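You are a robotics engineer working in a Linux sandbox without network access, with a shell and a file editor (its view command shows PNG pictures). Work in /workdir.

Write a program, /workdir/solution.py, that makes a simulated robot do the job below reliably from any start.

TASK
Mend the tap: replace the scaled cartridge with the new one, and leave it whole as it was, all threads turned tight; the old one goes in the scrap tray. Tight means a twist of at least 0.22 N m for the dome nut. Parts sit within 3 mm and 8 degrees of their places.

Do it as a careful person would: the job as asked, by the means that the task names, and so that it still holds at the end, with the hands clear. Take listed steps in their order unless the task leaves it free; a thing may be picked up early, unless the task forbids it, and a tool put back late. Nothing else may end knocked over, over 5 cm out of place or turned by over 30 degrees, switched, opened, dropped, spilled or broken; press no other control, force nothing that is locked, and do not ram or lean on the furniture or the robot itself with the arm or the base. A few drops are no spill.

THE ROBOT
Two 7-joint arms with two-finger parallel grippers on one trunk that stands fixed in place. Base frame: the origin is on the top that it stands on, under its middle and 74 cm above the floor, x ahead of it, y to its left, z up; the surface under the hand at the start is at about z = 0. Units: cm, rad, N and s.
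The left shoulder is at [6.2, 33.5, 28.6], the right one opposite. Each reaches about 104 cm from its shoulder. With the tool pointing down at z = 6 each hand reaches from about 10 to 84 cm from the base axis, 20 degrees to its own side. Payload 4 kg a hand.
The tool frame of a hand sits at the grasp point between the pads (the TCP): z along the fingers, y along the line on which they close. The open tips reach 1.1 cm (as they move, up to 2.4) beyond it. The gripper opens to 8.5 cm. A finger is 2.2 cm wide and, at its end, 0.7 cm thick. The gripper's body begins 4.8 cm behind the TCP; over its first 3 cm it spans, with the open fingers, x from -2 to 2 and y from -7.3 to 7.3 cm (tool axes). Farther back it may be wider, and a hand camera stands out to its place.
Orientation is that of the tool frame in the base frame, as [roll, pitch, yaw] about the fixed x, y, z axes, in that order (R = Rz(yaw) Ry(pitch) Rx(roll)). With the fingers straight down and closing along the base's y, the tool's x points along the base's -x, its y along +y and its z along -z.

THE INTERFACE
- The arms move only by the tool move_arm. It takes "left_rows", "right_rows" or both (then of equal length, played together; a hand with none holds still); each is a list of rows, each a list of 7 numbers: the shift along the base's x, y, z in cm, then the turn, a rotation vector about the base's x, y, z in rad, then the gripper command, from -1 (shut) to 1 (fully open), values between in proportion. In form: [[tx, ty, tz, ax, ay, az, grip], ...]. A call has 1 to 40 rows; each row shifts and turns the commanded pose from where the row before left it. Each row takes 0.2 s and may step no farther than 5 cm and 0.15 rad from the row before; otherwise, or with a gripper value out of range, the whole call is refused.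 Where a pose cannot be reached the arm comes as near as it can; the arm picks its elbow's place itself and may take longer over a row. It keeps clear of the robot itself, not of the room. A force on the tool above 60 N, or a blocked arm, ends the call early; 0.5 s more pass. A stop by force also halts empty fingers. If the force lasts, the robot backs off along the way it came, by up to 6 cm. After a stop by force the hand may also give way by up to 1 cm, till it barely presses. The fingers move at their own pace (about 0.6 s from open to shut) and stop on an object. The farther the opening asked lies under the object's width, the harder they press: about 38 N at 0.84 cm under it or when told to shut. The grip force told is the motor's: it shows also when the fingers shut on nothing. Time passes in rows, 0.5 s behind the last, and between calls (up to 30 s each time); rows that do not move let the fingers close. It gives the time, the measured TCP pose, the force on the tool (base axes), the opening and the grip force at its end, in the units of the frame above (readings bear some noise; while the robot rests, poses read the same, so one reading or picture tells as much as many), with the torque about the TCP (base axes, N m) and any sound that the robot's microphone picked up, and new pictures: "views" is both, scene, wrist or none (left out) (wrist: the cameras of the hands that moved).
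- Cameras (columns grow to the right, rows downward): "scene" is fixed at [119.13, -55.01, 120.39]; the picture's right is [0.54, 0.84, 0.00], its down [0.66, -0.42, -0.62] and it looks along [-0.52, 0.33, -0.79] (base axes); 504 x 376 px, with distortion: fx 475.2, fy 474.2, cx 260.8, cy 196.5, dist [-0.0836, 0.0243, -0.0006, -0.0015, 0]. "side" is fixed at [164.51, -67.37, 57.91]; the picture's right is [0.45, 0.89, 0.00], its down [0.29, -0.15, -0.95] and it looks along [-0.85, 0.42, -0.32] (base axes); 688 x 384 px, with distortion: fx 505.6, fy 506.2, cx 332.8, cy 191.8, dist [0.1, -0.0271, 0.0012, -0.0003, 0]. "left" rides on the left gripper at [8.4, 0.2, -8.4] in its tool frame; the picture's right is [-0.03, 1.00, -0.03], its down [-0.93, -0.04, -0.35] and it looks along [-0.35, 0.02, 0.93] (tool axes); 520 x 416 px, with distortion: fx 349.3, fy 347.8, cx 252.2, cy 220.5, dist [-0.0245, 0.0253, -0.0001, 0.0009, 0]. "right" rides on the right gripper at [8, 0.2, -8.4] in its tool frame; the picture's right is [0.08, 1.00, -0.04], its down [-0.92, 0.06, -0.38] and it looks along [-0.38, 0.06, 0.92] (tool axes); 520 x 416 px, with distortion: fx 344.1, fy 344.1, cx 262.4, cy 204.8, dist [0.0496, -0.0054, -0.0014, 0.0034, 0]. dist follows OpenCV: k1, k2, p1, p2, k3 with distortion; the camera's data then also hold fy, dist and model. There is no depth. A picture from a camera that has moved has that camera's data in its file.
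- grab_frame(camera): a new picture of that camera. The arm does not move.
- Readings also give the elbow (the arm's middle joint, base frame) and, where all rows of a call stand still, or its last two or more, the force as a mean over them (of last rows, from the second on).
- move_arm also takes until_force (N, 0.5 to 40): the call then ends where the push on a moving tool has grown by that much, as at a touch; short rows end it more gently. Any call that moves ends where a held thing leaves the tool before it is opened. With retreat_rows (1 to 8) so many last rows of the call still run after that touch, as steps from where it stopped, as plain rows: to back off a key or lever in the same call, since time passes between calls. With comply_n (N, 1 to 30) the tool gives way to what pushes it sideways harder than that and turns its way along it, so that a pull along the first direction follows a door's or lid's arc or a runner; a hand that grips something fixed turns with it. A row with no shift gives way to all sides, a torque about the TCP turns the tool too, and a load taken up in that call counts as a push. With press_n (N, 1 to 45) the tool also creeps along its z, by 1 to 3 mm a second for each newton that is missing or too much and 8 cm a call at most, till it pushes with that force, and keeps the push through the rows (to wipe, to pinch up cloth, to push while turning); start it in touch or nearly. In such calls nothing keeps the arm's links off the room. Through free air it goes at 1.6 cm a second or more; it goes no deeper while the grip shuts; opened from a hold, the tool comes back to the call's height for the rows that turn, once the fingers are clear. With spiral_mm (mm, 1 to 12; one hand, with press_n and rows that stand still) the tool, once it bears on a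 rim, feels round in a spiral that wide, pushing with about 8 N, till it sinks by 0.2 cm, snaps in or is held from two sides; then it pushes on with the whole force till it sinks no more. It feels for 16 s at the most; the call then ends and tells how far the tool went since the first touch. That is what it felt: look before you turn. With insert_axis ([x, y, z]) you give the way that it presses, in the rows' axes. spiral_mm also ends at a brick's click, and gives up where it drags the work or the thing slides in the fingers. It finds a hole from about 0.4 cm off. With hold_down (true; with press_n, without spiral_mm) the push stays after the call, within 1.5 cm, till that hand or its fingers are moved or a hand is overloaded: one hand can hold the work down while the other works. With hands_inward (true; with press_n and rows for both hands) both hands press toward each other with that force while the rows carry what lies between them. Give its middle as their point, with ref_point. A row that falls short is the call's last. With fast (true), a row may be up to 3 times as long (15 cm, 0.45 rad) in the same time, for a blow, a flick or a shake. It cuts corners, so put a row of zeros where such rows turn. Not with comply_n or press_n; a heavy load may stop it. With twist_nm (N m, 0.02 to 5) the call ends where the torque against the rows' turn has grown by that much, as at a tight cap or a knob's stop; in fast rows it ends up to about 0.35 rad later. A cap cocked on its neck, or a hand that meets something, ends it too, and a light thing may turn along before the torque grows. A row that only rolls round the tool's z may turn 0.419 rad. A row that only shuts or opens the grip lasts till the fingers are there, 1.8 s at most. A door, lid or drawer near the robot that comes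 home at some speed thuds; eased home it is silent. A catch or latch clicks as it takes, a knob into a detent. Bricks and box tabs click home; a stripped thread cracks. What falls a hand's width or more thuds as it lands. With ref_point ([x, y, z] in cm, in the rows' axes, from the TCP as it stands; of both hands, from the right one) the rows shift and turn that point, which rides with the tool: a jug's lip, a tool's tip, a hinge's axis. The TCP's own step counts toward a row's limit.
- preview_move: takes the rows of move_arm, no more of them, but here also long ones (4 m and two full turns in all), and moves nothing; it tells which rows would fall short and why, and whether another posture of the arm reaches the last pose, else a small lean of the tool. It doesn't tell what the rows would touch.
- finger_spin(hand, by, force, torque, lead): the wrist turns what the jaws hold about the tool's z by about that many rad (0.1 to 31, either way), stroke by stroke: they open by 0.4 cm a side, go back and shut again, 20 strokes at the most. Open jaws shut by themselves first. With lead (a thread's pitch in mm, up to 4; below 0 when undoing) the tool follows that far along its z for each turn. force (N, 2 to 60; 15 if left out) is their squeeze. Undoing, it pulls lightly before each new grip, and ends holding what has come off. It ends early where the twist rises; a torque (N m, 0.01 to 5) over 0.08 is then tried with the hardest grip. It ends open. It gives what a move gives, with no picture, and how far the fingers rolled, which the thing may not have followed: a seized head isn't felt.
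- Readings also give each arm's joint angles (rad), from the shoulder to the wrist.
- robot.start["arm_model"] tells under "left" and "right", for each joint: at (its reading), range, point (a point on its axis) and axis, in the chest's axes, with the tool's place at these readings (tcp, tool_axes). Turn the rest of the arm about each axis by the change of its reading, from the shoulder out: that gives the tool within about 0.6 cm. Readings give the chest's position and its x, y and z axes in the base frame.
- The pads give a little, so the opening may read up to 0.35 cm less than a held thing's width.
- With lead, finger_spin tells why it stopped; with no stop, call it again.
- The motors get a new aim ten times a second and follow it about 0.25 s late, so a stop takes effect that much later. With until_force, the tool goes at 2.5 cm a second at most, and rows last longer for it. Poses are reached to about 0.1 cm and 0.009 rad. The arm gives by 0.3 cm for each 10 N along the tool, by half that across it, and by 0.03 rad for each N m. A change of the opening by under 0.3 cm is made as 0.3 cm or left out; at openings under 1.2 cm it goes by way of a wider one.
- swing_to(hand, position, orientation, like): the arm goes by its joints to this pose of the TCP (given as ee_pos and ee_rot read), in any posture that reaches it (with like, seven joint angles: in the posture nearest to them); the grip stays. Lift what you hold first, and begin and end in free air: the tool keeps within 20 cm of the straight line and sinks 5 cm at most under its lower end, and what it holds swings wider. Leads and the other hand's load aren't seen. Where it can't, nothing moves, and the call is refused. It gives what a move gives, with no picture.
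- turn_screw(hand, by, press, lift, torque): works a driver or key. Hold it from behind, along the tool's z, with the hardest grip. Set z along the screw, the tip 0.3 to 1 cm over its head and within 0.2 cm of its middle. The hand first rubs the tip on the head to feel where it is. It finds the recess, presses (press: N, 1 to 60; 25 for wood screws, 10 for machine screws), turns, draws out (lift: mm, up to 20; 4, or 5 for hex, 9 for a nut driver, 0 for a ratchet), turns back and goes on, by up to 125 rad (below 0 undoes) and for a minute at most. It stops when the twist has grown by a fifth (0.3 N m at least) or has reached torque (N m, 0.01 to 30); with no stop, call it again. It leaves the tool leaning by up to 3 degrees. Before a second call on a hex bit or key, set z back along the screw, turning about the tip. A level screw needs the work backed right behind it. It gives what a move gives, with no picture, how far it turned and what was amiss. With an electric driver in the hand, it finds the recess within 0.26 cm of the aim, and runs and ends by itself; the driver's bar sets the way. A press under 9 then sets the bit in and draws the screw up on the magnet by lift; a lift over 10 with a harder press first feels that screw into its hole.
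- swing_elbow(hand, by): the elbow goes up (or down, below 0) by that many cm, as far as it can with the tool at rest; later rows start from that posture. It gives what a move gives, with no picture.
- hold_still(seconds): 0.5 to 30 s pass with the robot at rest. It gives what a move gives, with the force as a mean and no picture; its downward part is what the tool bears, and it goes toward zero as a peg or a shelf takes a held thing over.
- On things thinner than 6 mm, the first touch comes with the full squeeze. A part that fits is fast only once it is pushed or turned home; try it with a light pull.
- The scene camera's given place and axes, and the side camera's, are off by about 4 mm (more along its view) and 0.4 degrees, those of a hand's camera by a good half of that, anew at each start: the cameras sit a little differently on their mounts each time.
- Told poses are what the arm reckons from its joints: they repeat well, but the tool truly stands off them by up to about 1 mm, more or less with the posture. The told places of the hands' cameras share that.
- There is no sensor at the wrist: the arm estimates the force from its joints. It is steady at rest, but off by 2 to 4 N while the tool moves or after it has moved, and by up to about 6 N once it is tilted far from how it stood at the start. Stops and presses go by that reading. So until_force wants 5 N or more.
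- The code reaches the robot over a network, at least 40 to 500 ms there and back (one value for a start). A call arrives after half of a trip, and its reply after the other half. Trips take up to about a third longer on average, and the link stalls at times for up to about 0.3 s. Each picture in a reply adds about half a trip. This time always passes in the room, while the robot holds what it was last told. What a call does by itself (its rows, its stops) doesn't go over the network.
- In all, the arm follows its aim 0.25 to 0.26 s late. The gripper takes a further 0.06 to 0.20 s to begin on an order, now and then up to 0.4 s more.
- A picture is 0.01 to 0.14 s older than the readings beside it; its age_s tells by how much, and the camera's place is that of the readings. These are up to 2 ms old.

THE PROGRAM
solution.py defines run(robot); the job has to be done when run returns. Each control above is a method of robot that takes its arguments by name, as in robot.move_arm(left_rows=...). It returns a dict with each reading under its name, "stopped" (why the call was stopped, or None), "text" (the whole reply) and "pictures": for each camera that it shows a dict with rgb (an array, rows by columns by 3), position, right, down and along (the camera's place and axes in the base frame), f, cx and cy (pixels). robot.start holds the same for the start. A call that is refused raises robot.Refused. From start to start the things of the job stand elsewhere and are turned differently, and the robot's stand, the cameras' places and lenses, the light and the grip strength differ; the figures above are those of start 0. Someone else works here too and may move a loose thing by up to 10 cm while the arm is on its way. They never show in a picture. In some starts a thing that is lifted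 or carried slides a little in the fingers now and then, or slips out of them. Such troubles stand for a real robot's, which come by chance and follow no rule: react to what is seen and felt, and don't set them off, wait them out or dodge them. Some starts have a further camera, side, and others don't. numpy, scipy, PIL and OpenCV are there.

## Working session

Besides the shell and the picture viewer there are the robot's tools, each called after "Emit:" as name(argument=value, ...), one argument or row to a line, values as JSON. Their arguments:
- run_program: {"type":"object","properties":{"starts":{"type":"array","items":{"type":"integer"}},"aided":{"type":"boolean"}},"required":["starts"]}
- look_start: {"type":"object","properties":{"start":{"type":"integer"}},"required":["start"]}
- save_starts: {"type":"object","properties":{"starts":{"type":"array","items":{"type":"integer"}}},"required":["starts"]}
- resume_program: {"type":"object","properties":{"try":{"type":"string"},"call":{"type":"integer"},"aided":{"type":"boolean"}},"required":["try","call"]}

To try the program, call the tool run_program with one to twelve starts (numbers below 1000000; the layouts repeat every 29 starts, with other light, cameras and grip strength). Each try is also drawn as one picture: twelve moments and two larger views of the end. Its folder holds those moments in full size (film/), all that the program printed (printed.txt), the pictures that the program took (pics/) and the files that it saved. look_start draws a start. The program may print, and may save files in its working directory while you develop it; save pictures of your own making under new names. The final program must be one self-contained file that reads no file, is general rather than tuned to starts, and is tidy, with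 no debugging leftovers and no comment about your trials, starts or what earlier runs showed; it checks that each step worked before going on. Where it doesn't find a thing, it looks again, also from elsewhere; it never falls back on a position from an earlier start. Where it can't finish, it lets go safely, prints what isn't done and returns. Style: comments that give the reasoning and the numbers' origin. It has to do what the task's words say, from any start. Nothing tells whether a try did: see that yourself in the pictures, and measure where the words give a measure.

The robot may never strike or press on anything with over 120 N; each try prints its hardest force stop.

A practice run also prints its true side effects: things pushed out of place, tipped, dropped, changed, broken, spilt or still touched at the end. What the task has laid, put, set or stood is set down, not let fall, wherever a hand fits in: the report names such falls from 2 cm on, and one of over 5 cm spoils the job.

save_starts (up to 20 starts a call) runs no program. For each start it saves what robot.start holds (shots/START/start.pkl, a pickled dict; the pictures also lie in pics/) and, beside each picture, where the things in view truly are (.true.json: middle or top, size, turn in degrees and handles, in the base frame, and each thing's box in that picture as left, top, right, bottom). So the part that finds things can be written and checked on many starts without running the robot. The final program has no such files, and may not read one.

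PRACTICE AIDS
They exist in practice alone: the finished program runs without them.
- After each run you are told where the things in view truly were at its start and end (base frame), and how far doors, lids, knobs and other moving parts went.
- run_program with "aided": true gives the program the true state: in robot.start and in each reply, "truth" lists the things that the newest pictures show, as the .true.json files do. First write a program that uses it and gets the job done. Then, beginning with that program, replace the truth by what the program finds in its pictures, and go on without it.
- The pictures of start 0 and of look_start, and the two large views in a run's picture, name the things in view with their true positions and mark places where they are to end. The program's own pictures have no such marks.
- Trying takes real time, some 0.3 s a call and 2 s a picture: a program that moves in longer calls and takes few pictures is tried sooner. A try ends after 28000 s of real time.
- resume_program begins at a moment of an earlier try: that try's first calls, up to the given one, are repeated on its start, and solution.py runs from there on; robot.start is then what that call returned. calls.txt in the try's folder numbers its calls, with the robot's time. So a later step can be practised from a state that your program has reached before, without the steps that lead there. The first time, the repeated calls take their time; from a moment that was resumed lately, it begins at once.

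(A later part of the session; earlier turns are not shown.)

```bash
cd /workdir && cat src/c_arm.py src/dev.py
```

```text
# ---------------------------------------------------------------- the arms

OPEN = 8.5


class Arm:
    """One arm. Rows go on from the commanded pose, not the measured one, so both are kept."""

    def __init__(self, robot, side):
        self.robot, self.side = robot, side
        model = robot.start["arm_model"][side]
        joints = np.array(model["point"]) + robot.start["chest position"]
        tcp = np.array(model["tcp"]) + robot.start["chest position"]
        self.shoulder = at_height(joints[0], joints[1][2])
        self.upper, self.fore, self.hand = np.linalg.norm(
            np.diff([joints[1], joints[3], joints[5], tcp], axis=0), axis=1)
        mirror = np.sign(model["axis"][0][2])
        self.signs = np.array([mirror, 1, -mirror, 1, -mirror, 1, -mirror])
        self.limits = np.array(model["range"]).T
        self.mount = np.zeros(6)
        self.read(robot.start)
        self.aim = self.pose
        self.opening = min(self.width, OPEN)

    def read(self, reply):
        self.pose = Pose(reply[self.side + "_ee_pos"],
                         Rotation.from_euler("xyz", reply[self.side + "_ee_rot"]).as_matrix())
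        self.force = np.array(reply[self.side + "_force"], float)
        self.width = reply[self.side + "_grip_width"]
        self.joints = np.array(reply[self.side + "_joint angles"], float)

    def picture(self):
        view = View(self.robot.grab_frame(camera=self.side)["pictures"][self.side])
        view.remount(self.mount)
        for piece in fingers(self.width):
            view.hide(self.pose(piece))
        return view

    # What the arm can reach

    def outward(self, point):
        return bearing(point - self.shoulder)

    def posture(self, pose):
        """Joint angles for a pose, with the elbow straight above the line from shoulder to wrist."""
        span = pose([0, 0, -self.hand]) - self.shoulder
        length, azimuth = np.linalg.norm(span), bearing(span)
        cosine = (length ** 2 - self.upper ** 2 - self.fore ** 2) / (2 * self.upper * self.fore)
        bend = np.arccos(np.clip(cosine, -1, 1))
        pitch = np.arccos(span[2] / length) - np.arctan2(
            self.fore * np.sin(bend), self.upper + self.fore * np.cos(bend))
        wrist = (turn_z(azimuth) @ turn([0, pitch + bend, 0])).T @ pose.axes @ turn_z(np.pi)
        hand = np.array([bearing(wrist[:, 2]), np.arccos(np.clip(wrist[2, 2], -1, 1)),
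                         bearing(wrist[2] * [-1, 1, 1])])
        if abs(hand[0]) > 2.0:  # the flipped wrist gives the same pose with less twist
            hand = hand * [1, -1, 1] + [np.pi, 0, np.pi]
        return self.signs * wrap(np.array([azimuth, pitch, 0, bend, *hand]))

    def forward(self, angles):
        """The elbow, the wrist and the tool's pose at some joint angles."""
        angles = self.signs * angles
        upper = Rotation.from_euler("ZYZ", angles[:3]).as_matrix()
        fore = upper @ turn([0, angles[3], 0])
        tool = fore @ Rotation.from_euler("ZYZ", angles[4:] + [0, 0, np.pi]).as_matrix()
        elbow = self.shoulder + self.upper * upper[:, 2]
        wrist = elbow + self.fore * fore[:, 2]
        return elbow, wrist, Pose(wrist + self.hand * tool[:, 2], tool)

    def room(self, *poses):
        """The least room (rad) that the joints have in these poses; below 0 is out of reach."""
        return min(np.min([angles - self.limits[0], self.limits[1] - angles] - JOINT_RESERVE)
                   for angles in map(self.posture, poses))

    def pointing(self, point, back, top, roll=None, least_lean=0):
        """The most upright pose that points at `point` from `back` away and can withdraw to the
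        height `top`. Leaning reaches what is too near or too far. None if nothing does."""
        out = self.outward(point)
        for lean in sorted(range(-45, 46, 3), key=abs):
            axes = tool_axes(out if roll is None else roll, lean * DEG, out)
            pose = Pose(point - back * axes[:, 2], axes)
            if abs(lean) >= least_lean and self.room(pose, withdrawn(pose, top)) > 0:
                return pose
        return None

    def links(self, pose):
        """The arm down to the middle of the hand, as balls; its tubes are about 10 cm thick."""
        elbow, wrist, _ = self.forward(self.posture(pose))
        corners = [at_height(self.shoulder, 0), self.shoulder, elbow, wrist, pose([0, 0, -20])]
        return np.vstack([balls(a, b, 5.0) for a, b in zip(corners, corners[1:])])

    def body(self, pose):
        return np.vstack([self.links(pose), hand_balls(pose)])

    # Moves

    def step(self, shift=(0, 0, 0), spin=(0, 0, 0), stride=2.0, turn_stride=0.14, **options):
        """Shift and turn the tool evenly, by so much in a row at most; gives the reply."""
        count = max(np.linalg.norm(shift) / stride, np.linalg.norm(spin) / turn_stride)
        count = int(np.clip(np.ceil(count), 1, 40))
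        # The robot drops steps under 0.1 mm, so the running sum is what gets rounded.
        parts = np.diff(np.round(np.linspace(0, shift, count + 1), 2), axis=0)
        grip = 2 * self.opening / OPEN - 1
        rows = [[float(value) for value in (*part, *np.divide(spin, count), grip)] for part in parts]
        reply = self.robot.move_arm(**{self.side + "_rows": rows}, **options)
        self.read(reply)
        short = reply["stopped"] or ("out of reach" in reply["text"] and "out of reach")
        self.aim = self.pose if short or "press_n" in options else self.aim.moved(parts.sum(0), spin)
        if short and not options:
            raise Failed(f"the {self.side} arm fell short: {short}")
        return reply

    def move(self, pose, **options):
        spin = Rotation.from_matrix(pose.axes @ self.aim.axes.T).as_rotvec()
        return self.step(pose.origin - self.aim.origin, spin, **options)

    def feel(self, pose):
        """Creep to a pose; True if something was touched first. The force is off by up to 4 N."""
        return bool(self.move(pose, stride=0.25, until_force=7)["stopped"])

    def jaws(self, opening):
        self.opening = float(np.clip(opening, 0, OPEN))
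        self.step()

    def swing(self, pose):
        """Go by the joints into the posture that the planning assumes."""
        reply = self.robot.swing_to(
            hand=self.side, position=pose.origin.tolist(), like=self.posture(pose).tolist(),
            orientation=Rotation.from_matrix(pose.axes).as_euler("xyz").tolist())
        self.read(reply)
        self.aim = self.pose if reply["stopped"] else pose
        if reply["stopped"]:
            raise Failed(f"the {self.side} arm was stopped: {reply['stopped']}")

    def travel(self, pose):
        """Swing to a pose in free air, in hops that are too short to sag."""
        goal, level = self.posture(pose), max(self.aim.origin[2], pose.origin[2])
        roll = (goal[6] - self.joints[6]) * self.signs[6]
        if abs(roll) > 0.6:  # rows roll the hand much sooner than a swing does
            self.step(spin=roll * self.aim.axes[:, 2], turn_stride=0.25)
        hops = int(np.abs(goal - self.joints)[:6].max() / 0.7) + 1
        for angles in np.linspace(self.joints, goal, hops + 1)[1:-1]:
            via = self.forward(angles)[2]
            via.origin[2] = level
            if self.room(via) > -0.05:
                self.swing(via)
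        self.swing(pose)


# Kept from the lower and upper joint limits (rad); the elbow stays bent enough to be steered.
JOINT_RESERVE = np.array([[0.2, 0.1, 0, 0.45, 0.2, 0.1, 0.15], [0.2, 0.1, 0, 0.08, 0.2, 0.1, 0.15]])


def withdrawn(pose, z):
    """The pose moved back along the fingers to the height z."""
    return Pose(pose([0, 0, (z - pose.origin[2]) / pose.axes[2, 2]]), pose.axes)


def hand_balls(pose):
    """Fingers, knuckles, palm and camera, from the gripper's given sizes."""
    rods = [([0, -2.5, 0], [0, 2.5, 0], 2.0), ([0, -5, -6], [0, 5, -6], 2.3),
            ([-1, 0, -11], [0, 0, -20], 5.0), ([8, 0, -10], [6, 0, -14], 3.3)]
    return np.vstack([balls(pose(a), pose(b), radius) for a, b, radius in rods])


# ======================================================= DEV WRAPPER
import pickle, sys, time as _time, traceback
class Proxy:
    def __init__(s,r):
        s.r=r; s.start=dict(r.start); s.Refused=r.Refused; s.n=0; s.last=dict(r.start); s.T={}; s.calls=0; s.upd(r.start); s.log=open('log.txt','w')
        pickle.dump(dict(r.start),open('start.pkl','wb'))
    def upd(s,rep):
        for t in rep.get('truth') or []: s.T[t['name']]=t
    def tr(s,rep):
        o=[]
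        for t in rep.get('truth') or []:
            if not any(w in t['name'] for w in('tap body','lever','nut','cartr','tray')): continue
            v=(t.get('centre') or t.get('top'),t.get('yaw'),t.get('tilt')); n=t['name']+str('top' in t)
            if s.__dict__.setdefault('seen',{}).get(n)!=v: o.append('%s %s y%s t%s'%(t['name'].replace('mixer tap ',''),*v))
            s.seen[n]=v
        return ' | '.join(o)
    def __getattr__(s,name):
        f=getattr(s.r,name)
        def g(**k):
            fr=sys._getframe(1); st=[]
            while fr and fr.f_code.co_name not in('run','_run0'):
                if not fr.f_code.co_name.startswith('<'): st.append(fr.f_code.co_name)
                fr=fr.f_back
            st=st[::-1]; s.calls+=1
            try: rep=f(**k)
            except s.Refused as e:
                print(s.calls,'REFUSED',name,'/'.join(st),str(e)[:300],{a:np.round(b,2).tolist() for a,b in k.items() if a in('position','like')},file=s.log,flush=True); raise
            s.upd(rep); s.last.update(rep)
            h=k.get('hand') or k.get('camera') or ('left' if 'left_rows' in k else 'right')
            tag=''
            if name=='grab_frame':
                tag='%03d_%s'%(s.n,'-'.join(x for x in st if x!='picture')); s.n+=1
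                P=dict(rep['pictures'][h]); P['rgb']=cv2.imencode('.png',np.asarray(P['rgb']))[1]
                pickle.dump(dict(P=P,cam=h,truth=rep.get('truth'),pos=s.last.get(h+'_ee_pos'),rot=s.last.get(h+'_ee_rot'),width=s.last.get(h+'_grip_width')),open(tag+'.pkl','wb'))
                print(s.calls,'PIC',tag,s.tr(rep),file=s.log,flush=True)
            elif h+'_ee_pos' in rep:
                ex=[l[:230] for l in rep['text'].split('\n') if l and not l.startswith(('left_','right_','chest','time_s')) and 'joints allow' not in l and 'as much as was asked; the' not in l and name!='grab_frame']
                R=Rotation.from_euler('xyz',rep[h+'_ee_rot']).as_matrix()
                print(s.calls,rep['time_s'],'/'.join(st[-3:]),h[0],rep[h+'_ee_pos'],'roll',round(bearing(R[:,0])/DEG,1),'F',rep[h+'_force'],'T',rep[h+'_wrist_torque'][2],'w',rep[h+'_grip_width'],
                      np.round(rep[h+'_joint angles'],1).tolist() if name=='swing_to' else '',{a:b for a,b in k.items() if a in('until_force','press_n','twist_nm','spiral_mm')} or '',tag[:3],ex or '',file=s.log,flush=True)
            return rep
        return g
_run0=run
def run(robot):
    global PX,print
    PX=Proxy(robot); t=_time.process_time()
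    try: _run0(PX)
    except Exception: print(traceback.format_exc(),file=PX.log,flush=True); print('CRASH',traceback.format_exc()[-200:])
    print('calls',PX.calls,'pics',PX.n,'cpu',round(_time.process_time()-t))
def note(*a):
    a=[np.round(x,2).tolist() if isinstance(x,(np.ndarray,float,np.floating)) else x for x in a]
    print('##',*a,file=PX.log,flush=True)
```

```bash
cd /workdir && cat src/f_job.py
```

```text
# ---------------------------------------------------------------- the job

class Part:
    """A loose part. `width` is where the jaws take it, `grip` how high over its foot the tips
    end, `seat` how high its foot stands on the tap, and `entry` how far it slides on there."""

    def __init__(self, name, shape, width, grip, seat, entry):
        self.name, self.shape, self.width, self.grip = name, shape, width, grip
        self.seat, self.entry = seat, entry
        self.height = max(piece[:, 2].max() for piece, _ in shape)
        self.pose = None  # on the table
        self.held = None  # in the tool's frame


class Job:
    def __init__(self, robot):
        self.robot = robot
        self.arms = [Arm(robot, "left"), Arm(robot, "right")]
        self.worker, self.helper = self.arms
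        self.lever = Part("lever", LEVER, 3.64, 0.3, LEVER_FOOT, 1.45)
        self.nut = Part("dome nut", NUT, 4.86, 0.35, NUT_FOOT, 1.6)
        self.old = Part("old cartridge", CARTRIDGE, 2.22, 3.45, CARTRIDGE_FOOT, 2.85)
        self.new = Part("new cartridge", CARTRIDGE, 2.22, 3.45, CARTRIDGE_FOOT, 2.85)
        self.mounted = [self.old, self.nut, self.lever]
        self.tap = self.tray = self.table = None
        self.scale = 1.04

    @property
    def level(self):
        """The height of the table."""
        return self.tap.origin[2]

    @property
    def safe(self):
        """The TCP's height at which the fingers and their load pass over the tap."""
        return self.level + 20 * self.scale

    # Looking

    def survey(self):
        """Look all round with both hands, from further places till everything is found."""
        views = [View(picture) for picture in self.robot.start["pictures"].values()]
        for arm in self.arms:
            arm.step((42 - arm.aim.origin[2]) * UP)
        for x, y in ((42, 22), (54, 34), (30, 18)):
            posts = {arm: np.array([x, y * np.sign(arm.shoulder[1]), 42.0]) for arm in self.arms}
            # The hand that is nearer the middle makes way first.
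            for arm in sorted(self.arms, key=lambda arm: arm.aim.origin[1] * arm.shoulder[1]):
                out = arm.outward(posts[arm])
                third = np.copysign(120 * DEG, wrap(arm.aim.yaw - out))
                arm.swing(Pose(posts[arm], tool_axes(out + third)))
                views.append(arm.picture())
                for _ in range(2):
                    arm.step(spin=-third * UP, turn_stride=0.3)
                    views.append(arm.picture())
            views.append(View(self.robot.grab_frame(camera="scene")["pictures"]["scene"]))
            score, middle, yaw = find_slab(views)
            cartridges = agreed(point for view in views for point in see_cartridge(view, 0.0))
            trays = agreed(point for view in views for point in see_tray(view, 0.0))
            note('survey', score, middle, yaw / DEG, cartridges[:2], trays[:2])
            if score > 0.3 and all(places and places[0][1] >= 2 for places in (cartridges, trays)):
                self.tap = Pose(at_height(middle, 0), turn_z(yaw))
                self.new.pose, self.tray = Pose(at_height(cartridges[0][0], 0), np.eye(3)), trays[0][0]
                self.table = Table(views, [(middle, 13), (self.tray, 12), (self.new.pose.origin, 5)])
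                return
        raise Failed("the tap, the new cartridge and the tray are not all to be seen")

    def share_out(self):
        """The worker must stand upright over the tap, and had best reach the cartridge so too."""
        def merit(arm):
            def room(point, *heights):
                axes = tool_axes(arm.outward(point))
                return arm.room(*(Pose(at_height(point, z), axes) for z in heights))
            over_tap = room(self.tap.origin, 11, 21)
            return over_tap > 0.1, room(self.new.pose.origin, 6, 21) > 0, over_tap

        self.helper, self.worker = sorted(self.arms, key=merit)
        self.rest(self.helper)

    def rest(self, arm):
        """High over the table and folded to its own side, where it is out of the other's way."""
        azimuth = np.copysign(60 * DEG, arm.shoulder[1])
        arm.travel(Pose(at_height(arm.shoulder + 32 * heading(azimuth), 40), tool_axes(azimuth)))

    def measure_tap(self):
        """Six close views give the tap's place and size and the error of the camera's bracket:
        rolling the hand shows that error across the tool, and leaning it shows it along the tool."""
        arm, views = self.worker, []
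        middle = at_height(self.tap.origin, 4)
        out = arm.outward(middle)
        for roll, aside, lean in ((-110, 0, 0), (-110, 0, 21), (0, -5, 0), (0, 5, 0),
                                  (110, 0, 21), (110, 0, 0)):
            point = middle + aside * heading(out + np.pi / 2)
            pose = arm.pointing(point, 21, 24, out + roll * DEG, lean)
            if pose is not None:
                arm.travel(pose)
                views.append(arm.picture())
        # The column stands 1.85 behind the slab's middle; the lever shows which end is the front.
        fits = []
        for axes in (self.tap.axes, turn_z(np.pi) @ self.tap.axes):
            pose = Pose(self.tap.origin - 1.85 * self.scale * axes[:, 0], axes)
            slack = [1, 1, 1, 0, 0, 0.1, 0.05]
            rough = Fit(views, SLAB, pose, self.scale, slack, 1.5)
            fits.append(Fit(views, WHOLE_TAP, rough.pose, rough.scale, slack + MOUNT_SLACK, 0.6))
        best = max(fits, key=lambda fit: fit.score)
        note('measure', [round(f.score, 2) for f in fits], best.pose.origin, best.pose.yaw / DEG, best.scale * 100, best.mount[:3], best.mount[3:] / DEG)
        if best.score < 0.25:
            raise Failed("the tap's outline is not to be made out")
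        self.tap, self.scale, arm.mount = best.pose, best.scale, best.mount

    def seat(self, part):
        return Pose(self.tap([0, 0, part.seat * self.scale]), self.tap.axes)

    def check_tap(self, load=None):
        """The tap stands loose and may creep, so it is found anew before each step on it."""
        view = self.worker.picture()
        if load is not None:
            self.check_load(view, load)
        top = self.mounted[-1] if self.mounted else None
        shape = SLAB + (NECK if len(self.mounted) < 2 else raised(NUT[:1], NUT_FOOT))
        if top is not None:
            shape = shape + raised(top.shape[top.shape is not LEVER:], top.seat)
        fit = Fit([view], shape, self.tap, self.scale, [0.5, 0.5, 0, 0, 0, 0.05], 0.7)
        note('tap', fit.score, fit.pose.origin, fit.pose.yaw / DEG, 'moved', fit.pose.origin - self.tap.origin)
        self.tap = fit.pose
        return view

    def check_load(self, view, part):
        pose = self.worker.pose * part.held
        fit = Fit([view], part.shape, pose, self.scale, [0.2, 0.2, 0.2, 0.05, 0.05, 0.05], 0.5)
        seen = self.worker.pose.inverse() * fit.pose
        note('load', part.name, fit.score, part.held.origin, seen.origin - part.held.origin, Rotation.from_matrix(seen.axes @ part.held.axes.T).as_rotvec() / DEG)
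        for piece, _ in part.shape:
            view.hide(fit.pose(piece * self.scale))

    def see_part(self, view, part):
        """The part's pose on the table, or None."""
        guess, reach = part.pose.origin, 1.0
        if part.shape is CARTRIDGE:
            places = see_cartridge(view, self.level)
            if not places:
                return None
            guess = min(places, key=lambda place: flat_distance(place, part.pose.origin))
        yaws = [0] if part.shape is NUT else range(0, 360, 6)
        poses = [Pose(at_height(guess, self.level), turn_z(yaw * DEG)) for yaw in yaws]
        fits = [Fit([view], part.shape, pose, self.scale, [0.3, 0.3, 0, 0, 0, 0.1], 0.3)
                for pose in scan(view, part.shape, poses, self.scale, square(reach, 0.15))[:8]]
        best = max(fits, key=lambda fit: fit.score, default=None)
        note('see', part.name, best and best.score, best and best.pose.origin, best and best.pose.yaw / DEG)
        return best.pose if best and best.score > 0.2 else None

    # Keeping clear

    def obstacles(self, but=None):
        """The job's own things, as balls."""
        scale, tap = self.scale, self.tap
        rods = [(tap([0, 0, 3]), tap([0, 0, 12.5 * scale]), 2.7),
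                (tap([0, 0, 7 * scale]), tap([10 * scale, 0, 7 * scale]), 1.5)]
        rods += [(tap([-6 * scale, y, 1]), tap([9.5 * scale, y, 1]), 2.0) for y in (-4.2, 4.2)]
        rods += [(at_height(self.tray + 7 * side, self.level),) * 2 + (2.5,)
                 for side in heading(np.arange(0, 360, 30) * DEG)]
        for part in (self.lever, self.nut, self.new):
            if part.pose is not None and part is not but:
                end = [6, 0, 1] if part is self.lever else [0, 0, part.height - 2]
                rods.append((part.pose([0, 0, 0.5]), part.pose(end), 2.5))
        return np.vstack([balls(*rod) for rod in rods])

    def clearance(self, pose, but=None):
        """How far the worker's hand, in this pose, stays from everything."""
        hand = hand_balls(pose)
        return min(gap(hand, self.obstacles(but)), self.table.gap(hand), self.helper_gap(pose))

    def helper_gap(self, pose):
        return gap(self.worker.body(pose), self.helper.body(self.helper.aim)) - 2

    def parking(self, part):
        """A pose of the tool that sets the held part on bare table, clear of all and near the tap."""
        arm, found = self.worker, []
        spots = at_height(self.tap.origin, self.level) + square(45, 2.5)
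        for spot, bare in zip(spots, self.table.bare_radius(spots)):
            if bare < 5:
                continue
            upright = Pose(spot, np.eye(3)) * part.held.inverse()
            pose = Pose(spot, turn_z(arm.outward(spot) - upright.yaw)) * part.held.inverse()
            again = Pose(spot + 2 * UP, tool_axes(arm.outward(spot)))
            room = arm.room(pose, withdrawn(pose, self.safe), again, withdrawn(again, self.safe))
            if room > 0:
                way = [Pose(at_height(point, self.safe - 2), pose.axes)
                       for point in np.linspace(self.tap.origin, spot, 4)[1:3]]
                clear = min(self.clearance(pose), *map(self.helper_gap, way), 6)
                found.append((4 * clear + 3 * min(bare, 10) + 40 * min(room, 0.15)
                              - 0.3 * flat_distance(spot, self.tap.origin), clear, pose))
        _, clear, pose = max(found, key=lambda item: item[0], default=(0, -1, None))
        if clear < 0.5:
            raise Failed(f"there is no free place for the {part.name}")
        note('parking', part.name, pose.origin, clear, self.table.bare_radius(pose.origin))
        return pose

    # The helper

    def holding_pose(self):
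        """Shut fingers on the slab beside the column, lying low with the camera underneath, so
        that the worker's hand turns over them. The spout takes up 55 degrees to either side."""
        worker, helper, found = self.worker, self.helper, []
        out = worker.outward(self.tap.origin)
        working = worker.links(Pose(self.tap([0, 0, 12]), tool_axes(out)))
        things = self.obstacles()
        things = things[flat_distance(things[:, :3], self.tap.origin) > 4]
        for angle, twist in itertools.product(range(55, 306, 5), (0, -12, 12, -24, 24)):
            azimuth = self.tap.yaw + angle * DEG
            axes = tool_axes(azimuth + twist * DEG, 52 * DEG, azimuth)
            corners = box(-1.1, 1.1, 0.7, 2.4, 2.4) @ axes.T
            touch = 4.3 * self.scale * heading(angle * DEG) + 2.8 * self.scale * UP
            pose = Pose(self.tap(touch) - at_height(axes @ [1.1, 0, 2.4], corners[:, 2].min()), axes)
            room = helper.room(pose, *self.way_to_hold(pose))
            if room < 0 or abs(wrap(azimuth + np.pi - out)) > 130 * DEG:
                continue
            body = helper.body(pose)
            near = body[flat_distance(body[:, :3], helper.shoulder) > 15]
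            clear = [gap(helper.links(pose), working), gap(hand_balls(pose)[-3:], things) + 2,
                     self.table.gap(near) + 4]
            # The farther inside the slab's edge it presses, the less the tap tips under a pull.
            inside = min(5.6 - abs(touch[1]) / self.scale, 7.0 + touch[0] / self.scale)
            merit = 3 * min(*clear, 5) + np.minimum(clear, 10).mean() + 10 * min(room, 0.3)
            found.append((merit + 1.5 * inside - abs(twist) / 12, min(clear), pose, angle, twist, room, clear))
        best = max(found, key=lambda item: item[0], default=(0, -1, None))
        note('hold', best[3:])
        if best[1] < 0:
            raise Failed("the second hand finds no room to hold the tap down")
        return best[2]

    def way_to_hold(self, pose):
        beside = Pose(pose([0, 0, -8]), pose.axes)
        return [Pose(at_height(beside.origin, 33), pose.axes), beside]

    def hold_tap(self):
        """The tap weighs about 18 N, less than its push fits take: press it down with 35 N."""
        arm, pose = self.helper, self.holding_pose()
        above, beside = self.way_to_hold(pose)
        arm.travel(above)
        arm.move(beside)
        arm.swing(beside)
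        arm.move(pose.moved(0.9 * UP), stride=1.0)
        tare = arm.force
        if not arm.feel(pose.moved(-1.2 * UP)):
            raise Failed("the second hand does not feel the slab")
        note('touch', arm.pose.origin - pose.origin)
        # The arm springs sideways as it is loaded, which would slide the tap. Moving along the
        # unwanted force, by a little less than the arm gives (20 N a cm), takes that out.
        for _ in range(12):
            excess = arm.force - tare - 35 * UP
            if np.abs(excess).max() < 2.5:
                break
            arm.step(np.clip(excess / 25, -0.6, 0.6), stride=0.3)
        if excess[2] < -10:
            raise Failed("the second hand does not bear on the slab")

    def let_tap_go(self):
        arm = self.helper
        arm.move(arm.pose.moved(0.8 * UP), stride=0.5)
        for pose in reversed(self.way_to_hold(arm.aim)):
            arm.move(pose)
        self.rest(arm)

    # Handling parts

    def grip_point(self, part, pose):
        return pose([0, 0, part.grip * self.scale + finger_tips(part.width * self.scale)])

    def within_roll(self, roll, point, limit=155):
        """The nearest roll that keeps the last joint off its stop (175 degrees)."""
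        out = self.worker.outward(point)
        return out + np.clip(wrap(roll - out), -limit * DEG, limit * DEG)

    def lengthwise(self, pose):
        """The roll with the camera ahead of a part if the wrist allows it, else behind it."""
        ahead = abs(wrap(pose.yaw - self.worker.outward(pose.origin))) < 140 * DEG
        return pose.yaw if ahead else pose.yaw + np.pi

    def over_tap(self, roll, load=None):
        self.worker.travel(Pose(at_height(self.tap.origin, self.safe), tool_axes(roll)))
        return self.check_tap(load)

    def take(self, part, pose, tool):
        """Go down round a part with open jaws, and shut them."""
        arm = self.worker
        arm.jaws(part.width * self.scale + 1.6)
        arm.move(withdrawn(tool, tool.origin[2] + part.height * self.scale - part.grip + 0.6))
        if arm.feel(tool) and arm.feel(tool):
            raise Failed(f"the fingers meet something beside the {part.name}")
        arm.jaws(0)
        if abs(arm.width - part.width * self.scale) > 0.4:
            raise Failed(f"the jaws shut to {arm.width:.1f} cm, which is not the {part.name}")
        part.held = arm.pose.inverse() * pose
        part.held.origin[1] = 0  # the jaws centre it
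        part.pose = None

    def take_from_tap(self, part, roll):
        self.over_tap(roll)
        seat = self.seat(part)
        self.take(part, seat, Pose(self.grip_point(part, seat), tool_axes(roll)))

    def rise(self):
        self.worker.move(withdrawn(self.worker.aim, self.safe), stride=1.5)

    def release(self, part):
        self.worker.jaws(self.worker.width + 1.6)
        part.held = None
        self.rise()

    def pull_off(self, part):
        """The arm stretches by 2 cm before a fit of 36 N gives."""
        arm = self.worker
        start = arm.pose.origin[2]
        arm.step((part.entry + 2.5) * UP, stride=0.2)
        if arm.pose.origin[2] - start < part.entry + 2 or arm.width < part.width - 0.5:
            raise Failed(f"the {part.name} does not come off")
        self.mounted.remove(part)
        self.rise()
        self.check_tap(part)

    def set_down(self, part, tool):
        arm = self.worker
        arm.travel(withdrawn(tool, self.safe))
        self.check_load(arm.picture(), part)
        arm.move(tool.moved(1.2 * UP), stride=1.5)
        if not arm.feel(tool.moved(-1.2 * UP)):
            raise Failed(f"nothing bears the {part.name}")
        note('setdown', arm.pose.origin - tool.origin)
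        part.pose = arm.pose * part.held
        self.release(part)

    def find(self, part):
        arm = self.worker
        for _ in range(4):
            was = part.pose.origin
            arm.travel(withdrawn(arm.pointing(was + 3 * UP, 3, self.safe), self.safe))
            pose = self.see_part(arm.picture(), part)
            if pose is None:
                raise Failed(f"the {part.name} is not to be seen")
            part.pose = pose
            if flat_distance(pose.origin, was) < 3:
                return

    def fetch(self, part):
        """Pick a part up so that the wrist can turn it to the spout's direction over the tap."""
        arm = self.worker
        self.find(part)
        tool = arm.pointing(self.grip_point(part, part.pose), 0, self.safe)
        if tool.axes[2, 2] > -0.999:
            self.bring_nearer(part)
            self.find(part)
        found = []
        for offset in ((0, 180, 20, -20, 160, -160) if part is self.lever else range(-180, 180, 10)):
            tool = Pose(self.grip_point(part, part.pose), tool_axes(part.pose.yaw + offset * DEG))
            there = Pose(self.grip_point(part, self.seat(part)), tool_axes(self.tap.yaw + offset * DEG))
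            room = arm.room(tool) if part is self.nut else min(arm.room(tool), arm.room(there) - 0.1)
            # The key and the lever's arm are seen best when they point at the camera.
            merit = 100 * min(room, 0.05) + min(self.clearance(tool, part), 3)
            found.append((merit - abs(offset) / 180 - abs(np.sin(offset * DEG)) / 2, offset * DEG))
        offset = max(found)[1]
        tool = Pose(self.grip_point(part, part.pose), tool_axes(part.pose.yaw + offset))
        arm.travel(withdrawn(tool, self.safe))
        arm.move(tool.moved(7 * UP))
        pose = self.see_part(arm.picture(), part)
        tool = Pose(self.grip_point(part, pose), tool.axes if part is self.nut else tool_axes(pose.yaw + offset))
        self.take(part, pose, tool)
        self.rise()

    def bring_nearer(self, part):
        """Take a part that the upright tool does not reach with a leaning one, and park it."""
        arm = self.worker
        tips = part.pose([0, 0, part.grip * self.scale])
        tool = arm.pointing(tips, finger_tips(part.width), self.safe)
        tool = tool.moved(1.1 * abs(tool.axes[2, 0]) * UP)  # the tips' lower corner dips by this
        arm.travel(withdrawn(tool, self.safe))
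        self.take(part, part.pose, tool)
        self.rise()
        self.set_down(part, self.parking(part))

    def put_on(self, part, roll=None):
        """Lower the held part onto the tap till it bears; gives how high it is over its seat."""
        arm = self.worker
        self.over_tap((self.seat(part) * part.held.inverse()).yaw if roll is None else roll, part)
        seat = self.seat(part)
        if roll is not None:
            seat.axes = (arm.aim * part.held).axes
        tool = seat * part.held.inverse()
        arm.move(tool.moved((5 * self.scale if part is self.nut else part.entry * self.scale + 0.8) * UP), stride=1.0)
        arm.feel(tool.moved(-0.8 * UP))
        note('put_on', part.name, self.proud(part))
        return self.proud(part)

    def proud(self, part):
        """How high the held part stands over its seat."""
        return (self.worker.pose * part.held).origin[2] - self.seat(part).origin[2]

    def feel_round(self, part, force):
        self.worker.step(press_n=force, spiral_mm=4)
        note('spiral', part.name, self.proud(part))

    # The steps

    def remove_lever(self):
        self.hold_tap()
        self.take_from_tap(self.lever, self.lengthwise(self.tap))
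        self.pull_off(self.lever)
        self.set_down(self.lever, self.parking(self.lever))

    def stroke_middle(self):
        """The roll with the worker's camera away from the helper, as far as the wrist allows."""
        return self.within_roll(bearing(self.helper.aim.axes[:, 2]), self.tap.origin, 105)

    def regrip_nut(self, tool):
        arm = self.worker
        arm.jaws(self.nut.width * self.scale + 1.0)
        arm.move(Pose(tool.origin, arm.aim.axes))
        arm.step(spin=wrap(tool.yaw - arm.aim.yaw) * UP, turn_stride=0.3)
        arm.jaws(0)

    def remove_nut(self):
        arm, nut, middle = self.worker, self.nut, self.stroke_middle()
        self.take_from_tap(nut, middle - STROKE / 2)
        start = arm.aim
        for stroke in range(1, 16):
            before = arm.pose.origin[2]
            arm.step(0.5 * UP, STROKE * UP)
            note('undo', stroke, arm.pose.origin[2] - before)
            if arm.pose.origin[2] - before > 0.35:
                arm.step(0.8 * UP, stride=0.2)
                if arm.pose.origin[2] - before > 1.0:
                    break
            arm.move(Pose(arm.pose.origin, arm.aim.axes))
            self.regrip_nut(start.moved(stroke * LEAD * UP))
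        else:
            raise Failed("the dome nut does not come free")
        self.mounted.remove(nut)
        arm.step(4 * UP, stride=0.5)
        self.rise()
        self.check_tap(nut)
        self.set_down(nut, self.parking(nut))

    def remove_cartridge(self):
        self.take_from_tap(self.old, self.stroke_middle())
        self.pull_off(self.old)
        self.let_tap_go()

    def scrap_cartridge(self):
        arm = self.worker
        for _ in range(2):
            floor = at_height(self.tray, self.level + 0.4)
            tool = arm.pointing(floor, self.old.held.origin[2], self.safe)
            tool = tool.moved(1.64 * self.scale * np.hypot(*tool.axes[:2, 2]) * UP)
            arm.travel(withdrawn(tool, self.safe))
            seen = see_tray(arm.picture(), self.level)
            note('tray', self.tray, seen)
            if not seen or flat_distance(seen[0], self.tray) < 1.5:
                break
            self.tray = seen[0]
        self.set_down(self.old, tool)
        arm.picture()

    def fit_cartridge(self):
        arm, new = self.worker, self.new
        self.fetch(new)
        if self.put_on(new) > 1.2:
            self.feel_round(new, 25)
        for angle in (2.5, -5, 7.5, -10, 12.5, -15):
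            arm.step(press_n=25)
            note('press', self.proud(new))
            if self.proud(new) < 0.3:
                break
            arm.step(spin=angle * DEG * UP, turn_stride=0.03)
        else:
            raise Failed("the new cartridge does not go home")
        self.release(new)
        self.mounted.append(new)
        self.check_tap()

    def fit_nut(self):
        arm, nut = self.worker, self.nut
        self.hold_tap()
        self.fetch(nut)
        middle = self.stroke_middle()
        if self.put_on(nut, middle + STROKE / 2) > 0.9:
            self.feel_round(nut, 8)
        start = Pose(arm.pose.origin, tool_axes(middle + STROKE / 2))
        for stroke in range(1, 16):
            arm.step(-0.25 * UP)
            reply = arm.step(-LEAD * UP, -STROKE * UP, twist_nm=0.5)
            note('do up', stroke, arm.pose.origin - start.origin)
            if reply["stopped"] and all(
                    arm.step(spin=-0.4 * UP, turn_stride=0.02, twist_nm=0.7)["stopped"] for _ in range(2)):
                break
            arm.move(Pose(arm.pose.origin, tool_axes(arm.aim.yaw)))
            self.regrip_nut(start.moved(-stroke * LEAD * UP))
        else:
            raise Failed("the dome nut does not come tight")
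        self.release(nut)
        self.mounted.append(nut)
        self.let_tap_go()
        self.check_tap()

    def fit_lever(self):
        arm, lever = self.worker, self.lever
        self.fetch(lever)
        if self.put_on(lever) > 1.0:
            self.feel_round(lever, 15)
        tare = arm.force[2]
        for _ in range(12):
            reply = arm.step(-0.3 * UP, stride=0.15)
            note('push', self.proud(lever), arm.force[2], reply.get("heard"))
            if reply.get("heard") or arm.force[2] > 45:
                break
        arm.move(arm.pose, stride=0.5)
        self.release(lever)
        self.mounted.append(lever)
        self.check_tap()
        self.rest(arm)


MOUNT_SLACK = [0.2, 0.2, 0.25, 0.004, 0.004, 0.004]
STROKE, LEAD = 120 * DEG, 0.05


def run(robot):
    job = Job(robot)
    steps = [job.survey, job.share_out, job.measure_tap, job.remove_lever, job.remove_nut, job.remove_cartridge,
             job.scrap_cartridge, job.fit_cartridge, job.fit_nut, job.fit_lever]
    for step in steps:
        try:
            step()
        except (Failed, robot.Refused) as trouble:
            print("Not done:", step.__name__, trouble)
            return
    print("The tap is mended.")
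```

```bash
cd /workdir; cat tools.py off.py mock.py; ls runs | tail -30
```

```text
import pickle, json, glob, os, numpy as np, cv2
def load(s):
    return pickle.load(open(f'/workdir/shots/{s}/start.pkl','rb'))
def truth(s):
    T={}
    for f in glob.glob(f'/workdir/shots/{s}/pics/*true.json'):
        for t in json.load(open(f))['things']: T[t['name']]=t
    return T
def grid(ims,n,fn,sc=1):
    h=max(i.shape[0] for i in ims); w=max(i.shape[1] for i in ims)
    R=(len(ims)+n-1)//n
    G=np.zeros((R*h,n*w,3),np.uint8)
    for k,i in enumerate(ims):
        if i.ndim==2: i=np.dstack([i]*3)
        G[k//n*h:k//n*h+i.shape[0],k%n*w:k%n*w+i.shape[1]]=i
    if sc!=1: G=cv2.resize(G,None,fx=sc,fy=sc,interpolation=cv2.INTER_AREA if sc<1 else cv2.INTER_CUBIC)
    cv2.imwrite(fn,G[...,::-1])
def rp(run,name): return pickle.load(open(glob.glob(f'/workdir/runs/{run}*/{name}.pkl')[0],'rb'))
def proj(P,X):
    X=np.asarray(X,float)-P['position']; z=X@P['along']; x=X@P['right']/z; y=X@P['down']/z
    k1,k2,p1,p2,k3=P['dist']; r=x*x+y*y; d=1+k1*r+k2*r*r+k3*r**3
    return np.stack([P['f']*(x*d+2*p1*x*y+p2*(r+2*x*x))+P['cx'],P['fy']*(y*d+p1*(r+2*y*y)+2*p2*x*y)+P['cy']],-1)
def crop(P,X,half,out=400):
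    u=proj(P,X); h=half*P['f']/((np.array(X)-P['position'])@P['along']); k=out/(2*h)
    M=np.array([[k,0,out/2-k*u[0]],[0,k,out/2-k*u[1]]]); return cv2.warpAffine(P['rgb'],M,(out,out),flags=cv2.INTER_CUBIC),M
def pics(run,pat=''):
    "run: e.g. '019_start0'; list of dict(P,cam,truth,pos,rot,width,tag)"
    out=[]
    for f in sorted(glob.glob(f'/workdir/runs/{run}/[0-9]*{pat}*.pkl')):
        d=pickle.load(open(f,'rb')); d['P']['rgb']=cv2.imdecode(d['P']['rgb'],1); d['tag']=os.path.basename(f)[:-4]
        d['T']={t['name']:t for t in d['truth'] or []}; out.append(d)
    return out
def rstart(run): return pickle.load(open(f'/workdir/runs/{run}/start.pkl','rb'))
import sys,time,os
for f in 'a_head b_view s_shape c_arm d_find e_fit'.split(): exec(compile(open(f'/workdir/src/{f}.py').read(),f,'exec'))
from tools import *
def draw(v,shape,pose,k,half,z=0,out=400,mount=None,pts=True):
    X=pose([0,0,z]); u=v.project(X); h=half*v.focal[0]/((X-v.position)@v.axes[:,2]); s=out/(2*h)
    M=np.array([[s,0,out/2-s*u[0]],[0,s,out/2-s*u[1]]]); im=cv2.warpAffine((v.rgb*(.6+.4*v.clear[...,None])).clip(0,255).astype(np.uint8),M,(out,out),flags=cv2.INTER_CUBIC)
    if pts:
        p,n=outline(v,shape,pose,k)
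        for q in v.project(pose(p*k),mount)*s+M[:,2]: cv2.circle(im,(int(q[0]*16),int(q[1]*16)),12,(0,255,0),-1,cv2.LINE_AA,4)
    return im
def tap_truth(T):
    b=T['mixer tap body']; k=b['size'][0]/17.7; R=turn_z(b['yaw']*DEG)
    return Pose(at_height(b['centre'],b['foot_top_z'][0])-1.85*k*R[:,0],R),k
def masked(P,p,R,w,mount=None):
    v=View(P)
    if mount is not None: v.remount(mount)
    if np.ndim(R)==1: R=Rotation.from_euler('xyz',R).as_matrix()
    v.tool=Pose(p,R)
    for f in fingers(w): v.hide(v.tool(f))
    return v
# offline dry run of the planning: replays a survey's pictures, uses truth for the rest
import sys; sys.path.insert(0,'/workdir')
import solution as S, numpy as np
from solution import *
from tools import *
from off import tap_truth
S.note=lambda *a: None
class Mock:
    class Refused(Exception): pass
    def __init__(s,run):
        s.start=rstart(run); s.D=pics(run); s.i=0; s.st={k:v for k,v in s.start.items() if k.startswith(('left','right'))}; s.st.update(stopped=None,text='')
    def grab_frame(s,camera):
        d=s.D[s.i]; s.i+=1; return dict(pictures={camera:d['P']})
    def swing_to(s,hand,position,orientation,like):
        s.st.update({hand+'_ee_pos':position,hand+'_ee_rot':orientation,hand+'_joint angles':like}); return s.st
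    def move_arm(s,**k): return s.st
if __name__=='__main__':
  for run in sys.argv[1:]:
    m=Mock(run); j=Job(m); j.survey(); j.share_out(); T={}
    for d in m.D[:7]: T.update(d['T'])
    P,j.scale=tap_truth(T); j.tap=Pose(P.origin,P.axes)
    out=[]; S.note=lambda *a: out.append(a)
    j.helper.aim=j.holding_pose(); a,t,r,c=out[0][1]
    txt=f'{run} {j.worker.side} phi {a} tw {t} room {r:.2f} clear {np.round(c,1)}'
    for p in (j.lever,j.nut):
        p.held=Pose([0,0,2.5],tool_axes(0)); p.pose=j.parking(p)*p.held; txt+=f' | {j.tap.inverse()(p.pose.origin)[:2].round()} c{out[-1][3]:.1f} b{out[-1][4][0]:.0f}'
    print(txt)
008_start0
009_start29
010_start29
011_start29
012_start29
013_start29
014_start29
015_start29
016_start29
017_start29
018_start0
018_start1
018_start3
018_start7
019_start0
019_start1
019_start10
019_start11
019_start2
019_start3
019_start4
019_start5
019_start6
019_start7
019_start8
019_start9
020_start0
020_start1
020_start5
020_start8
```

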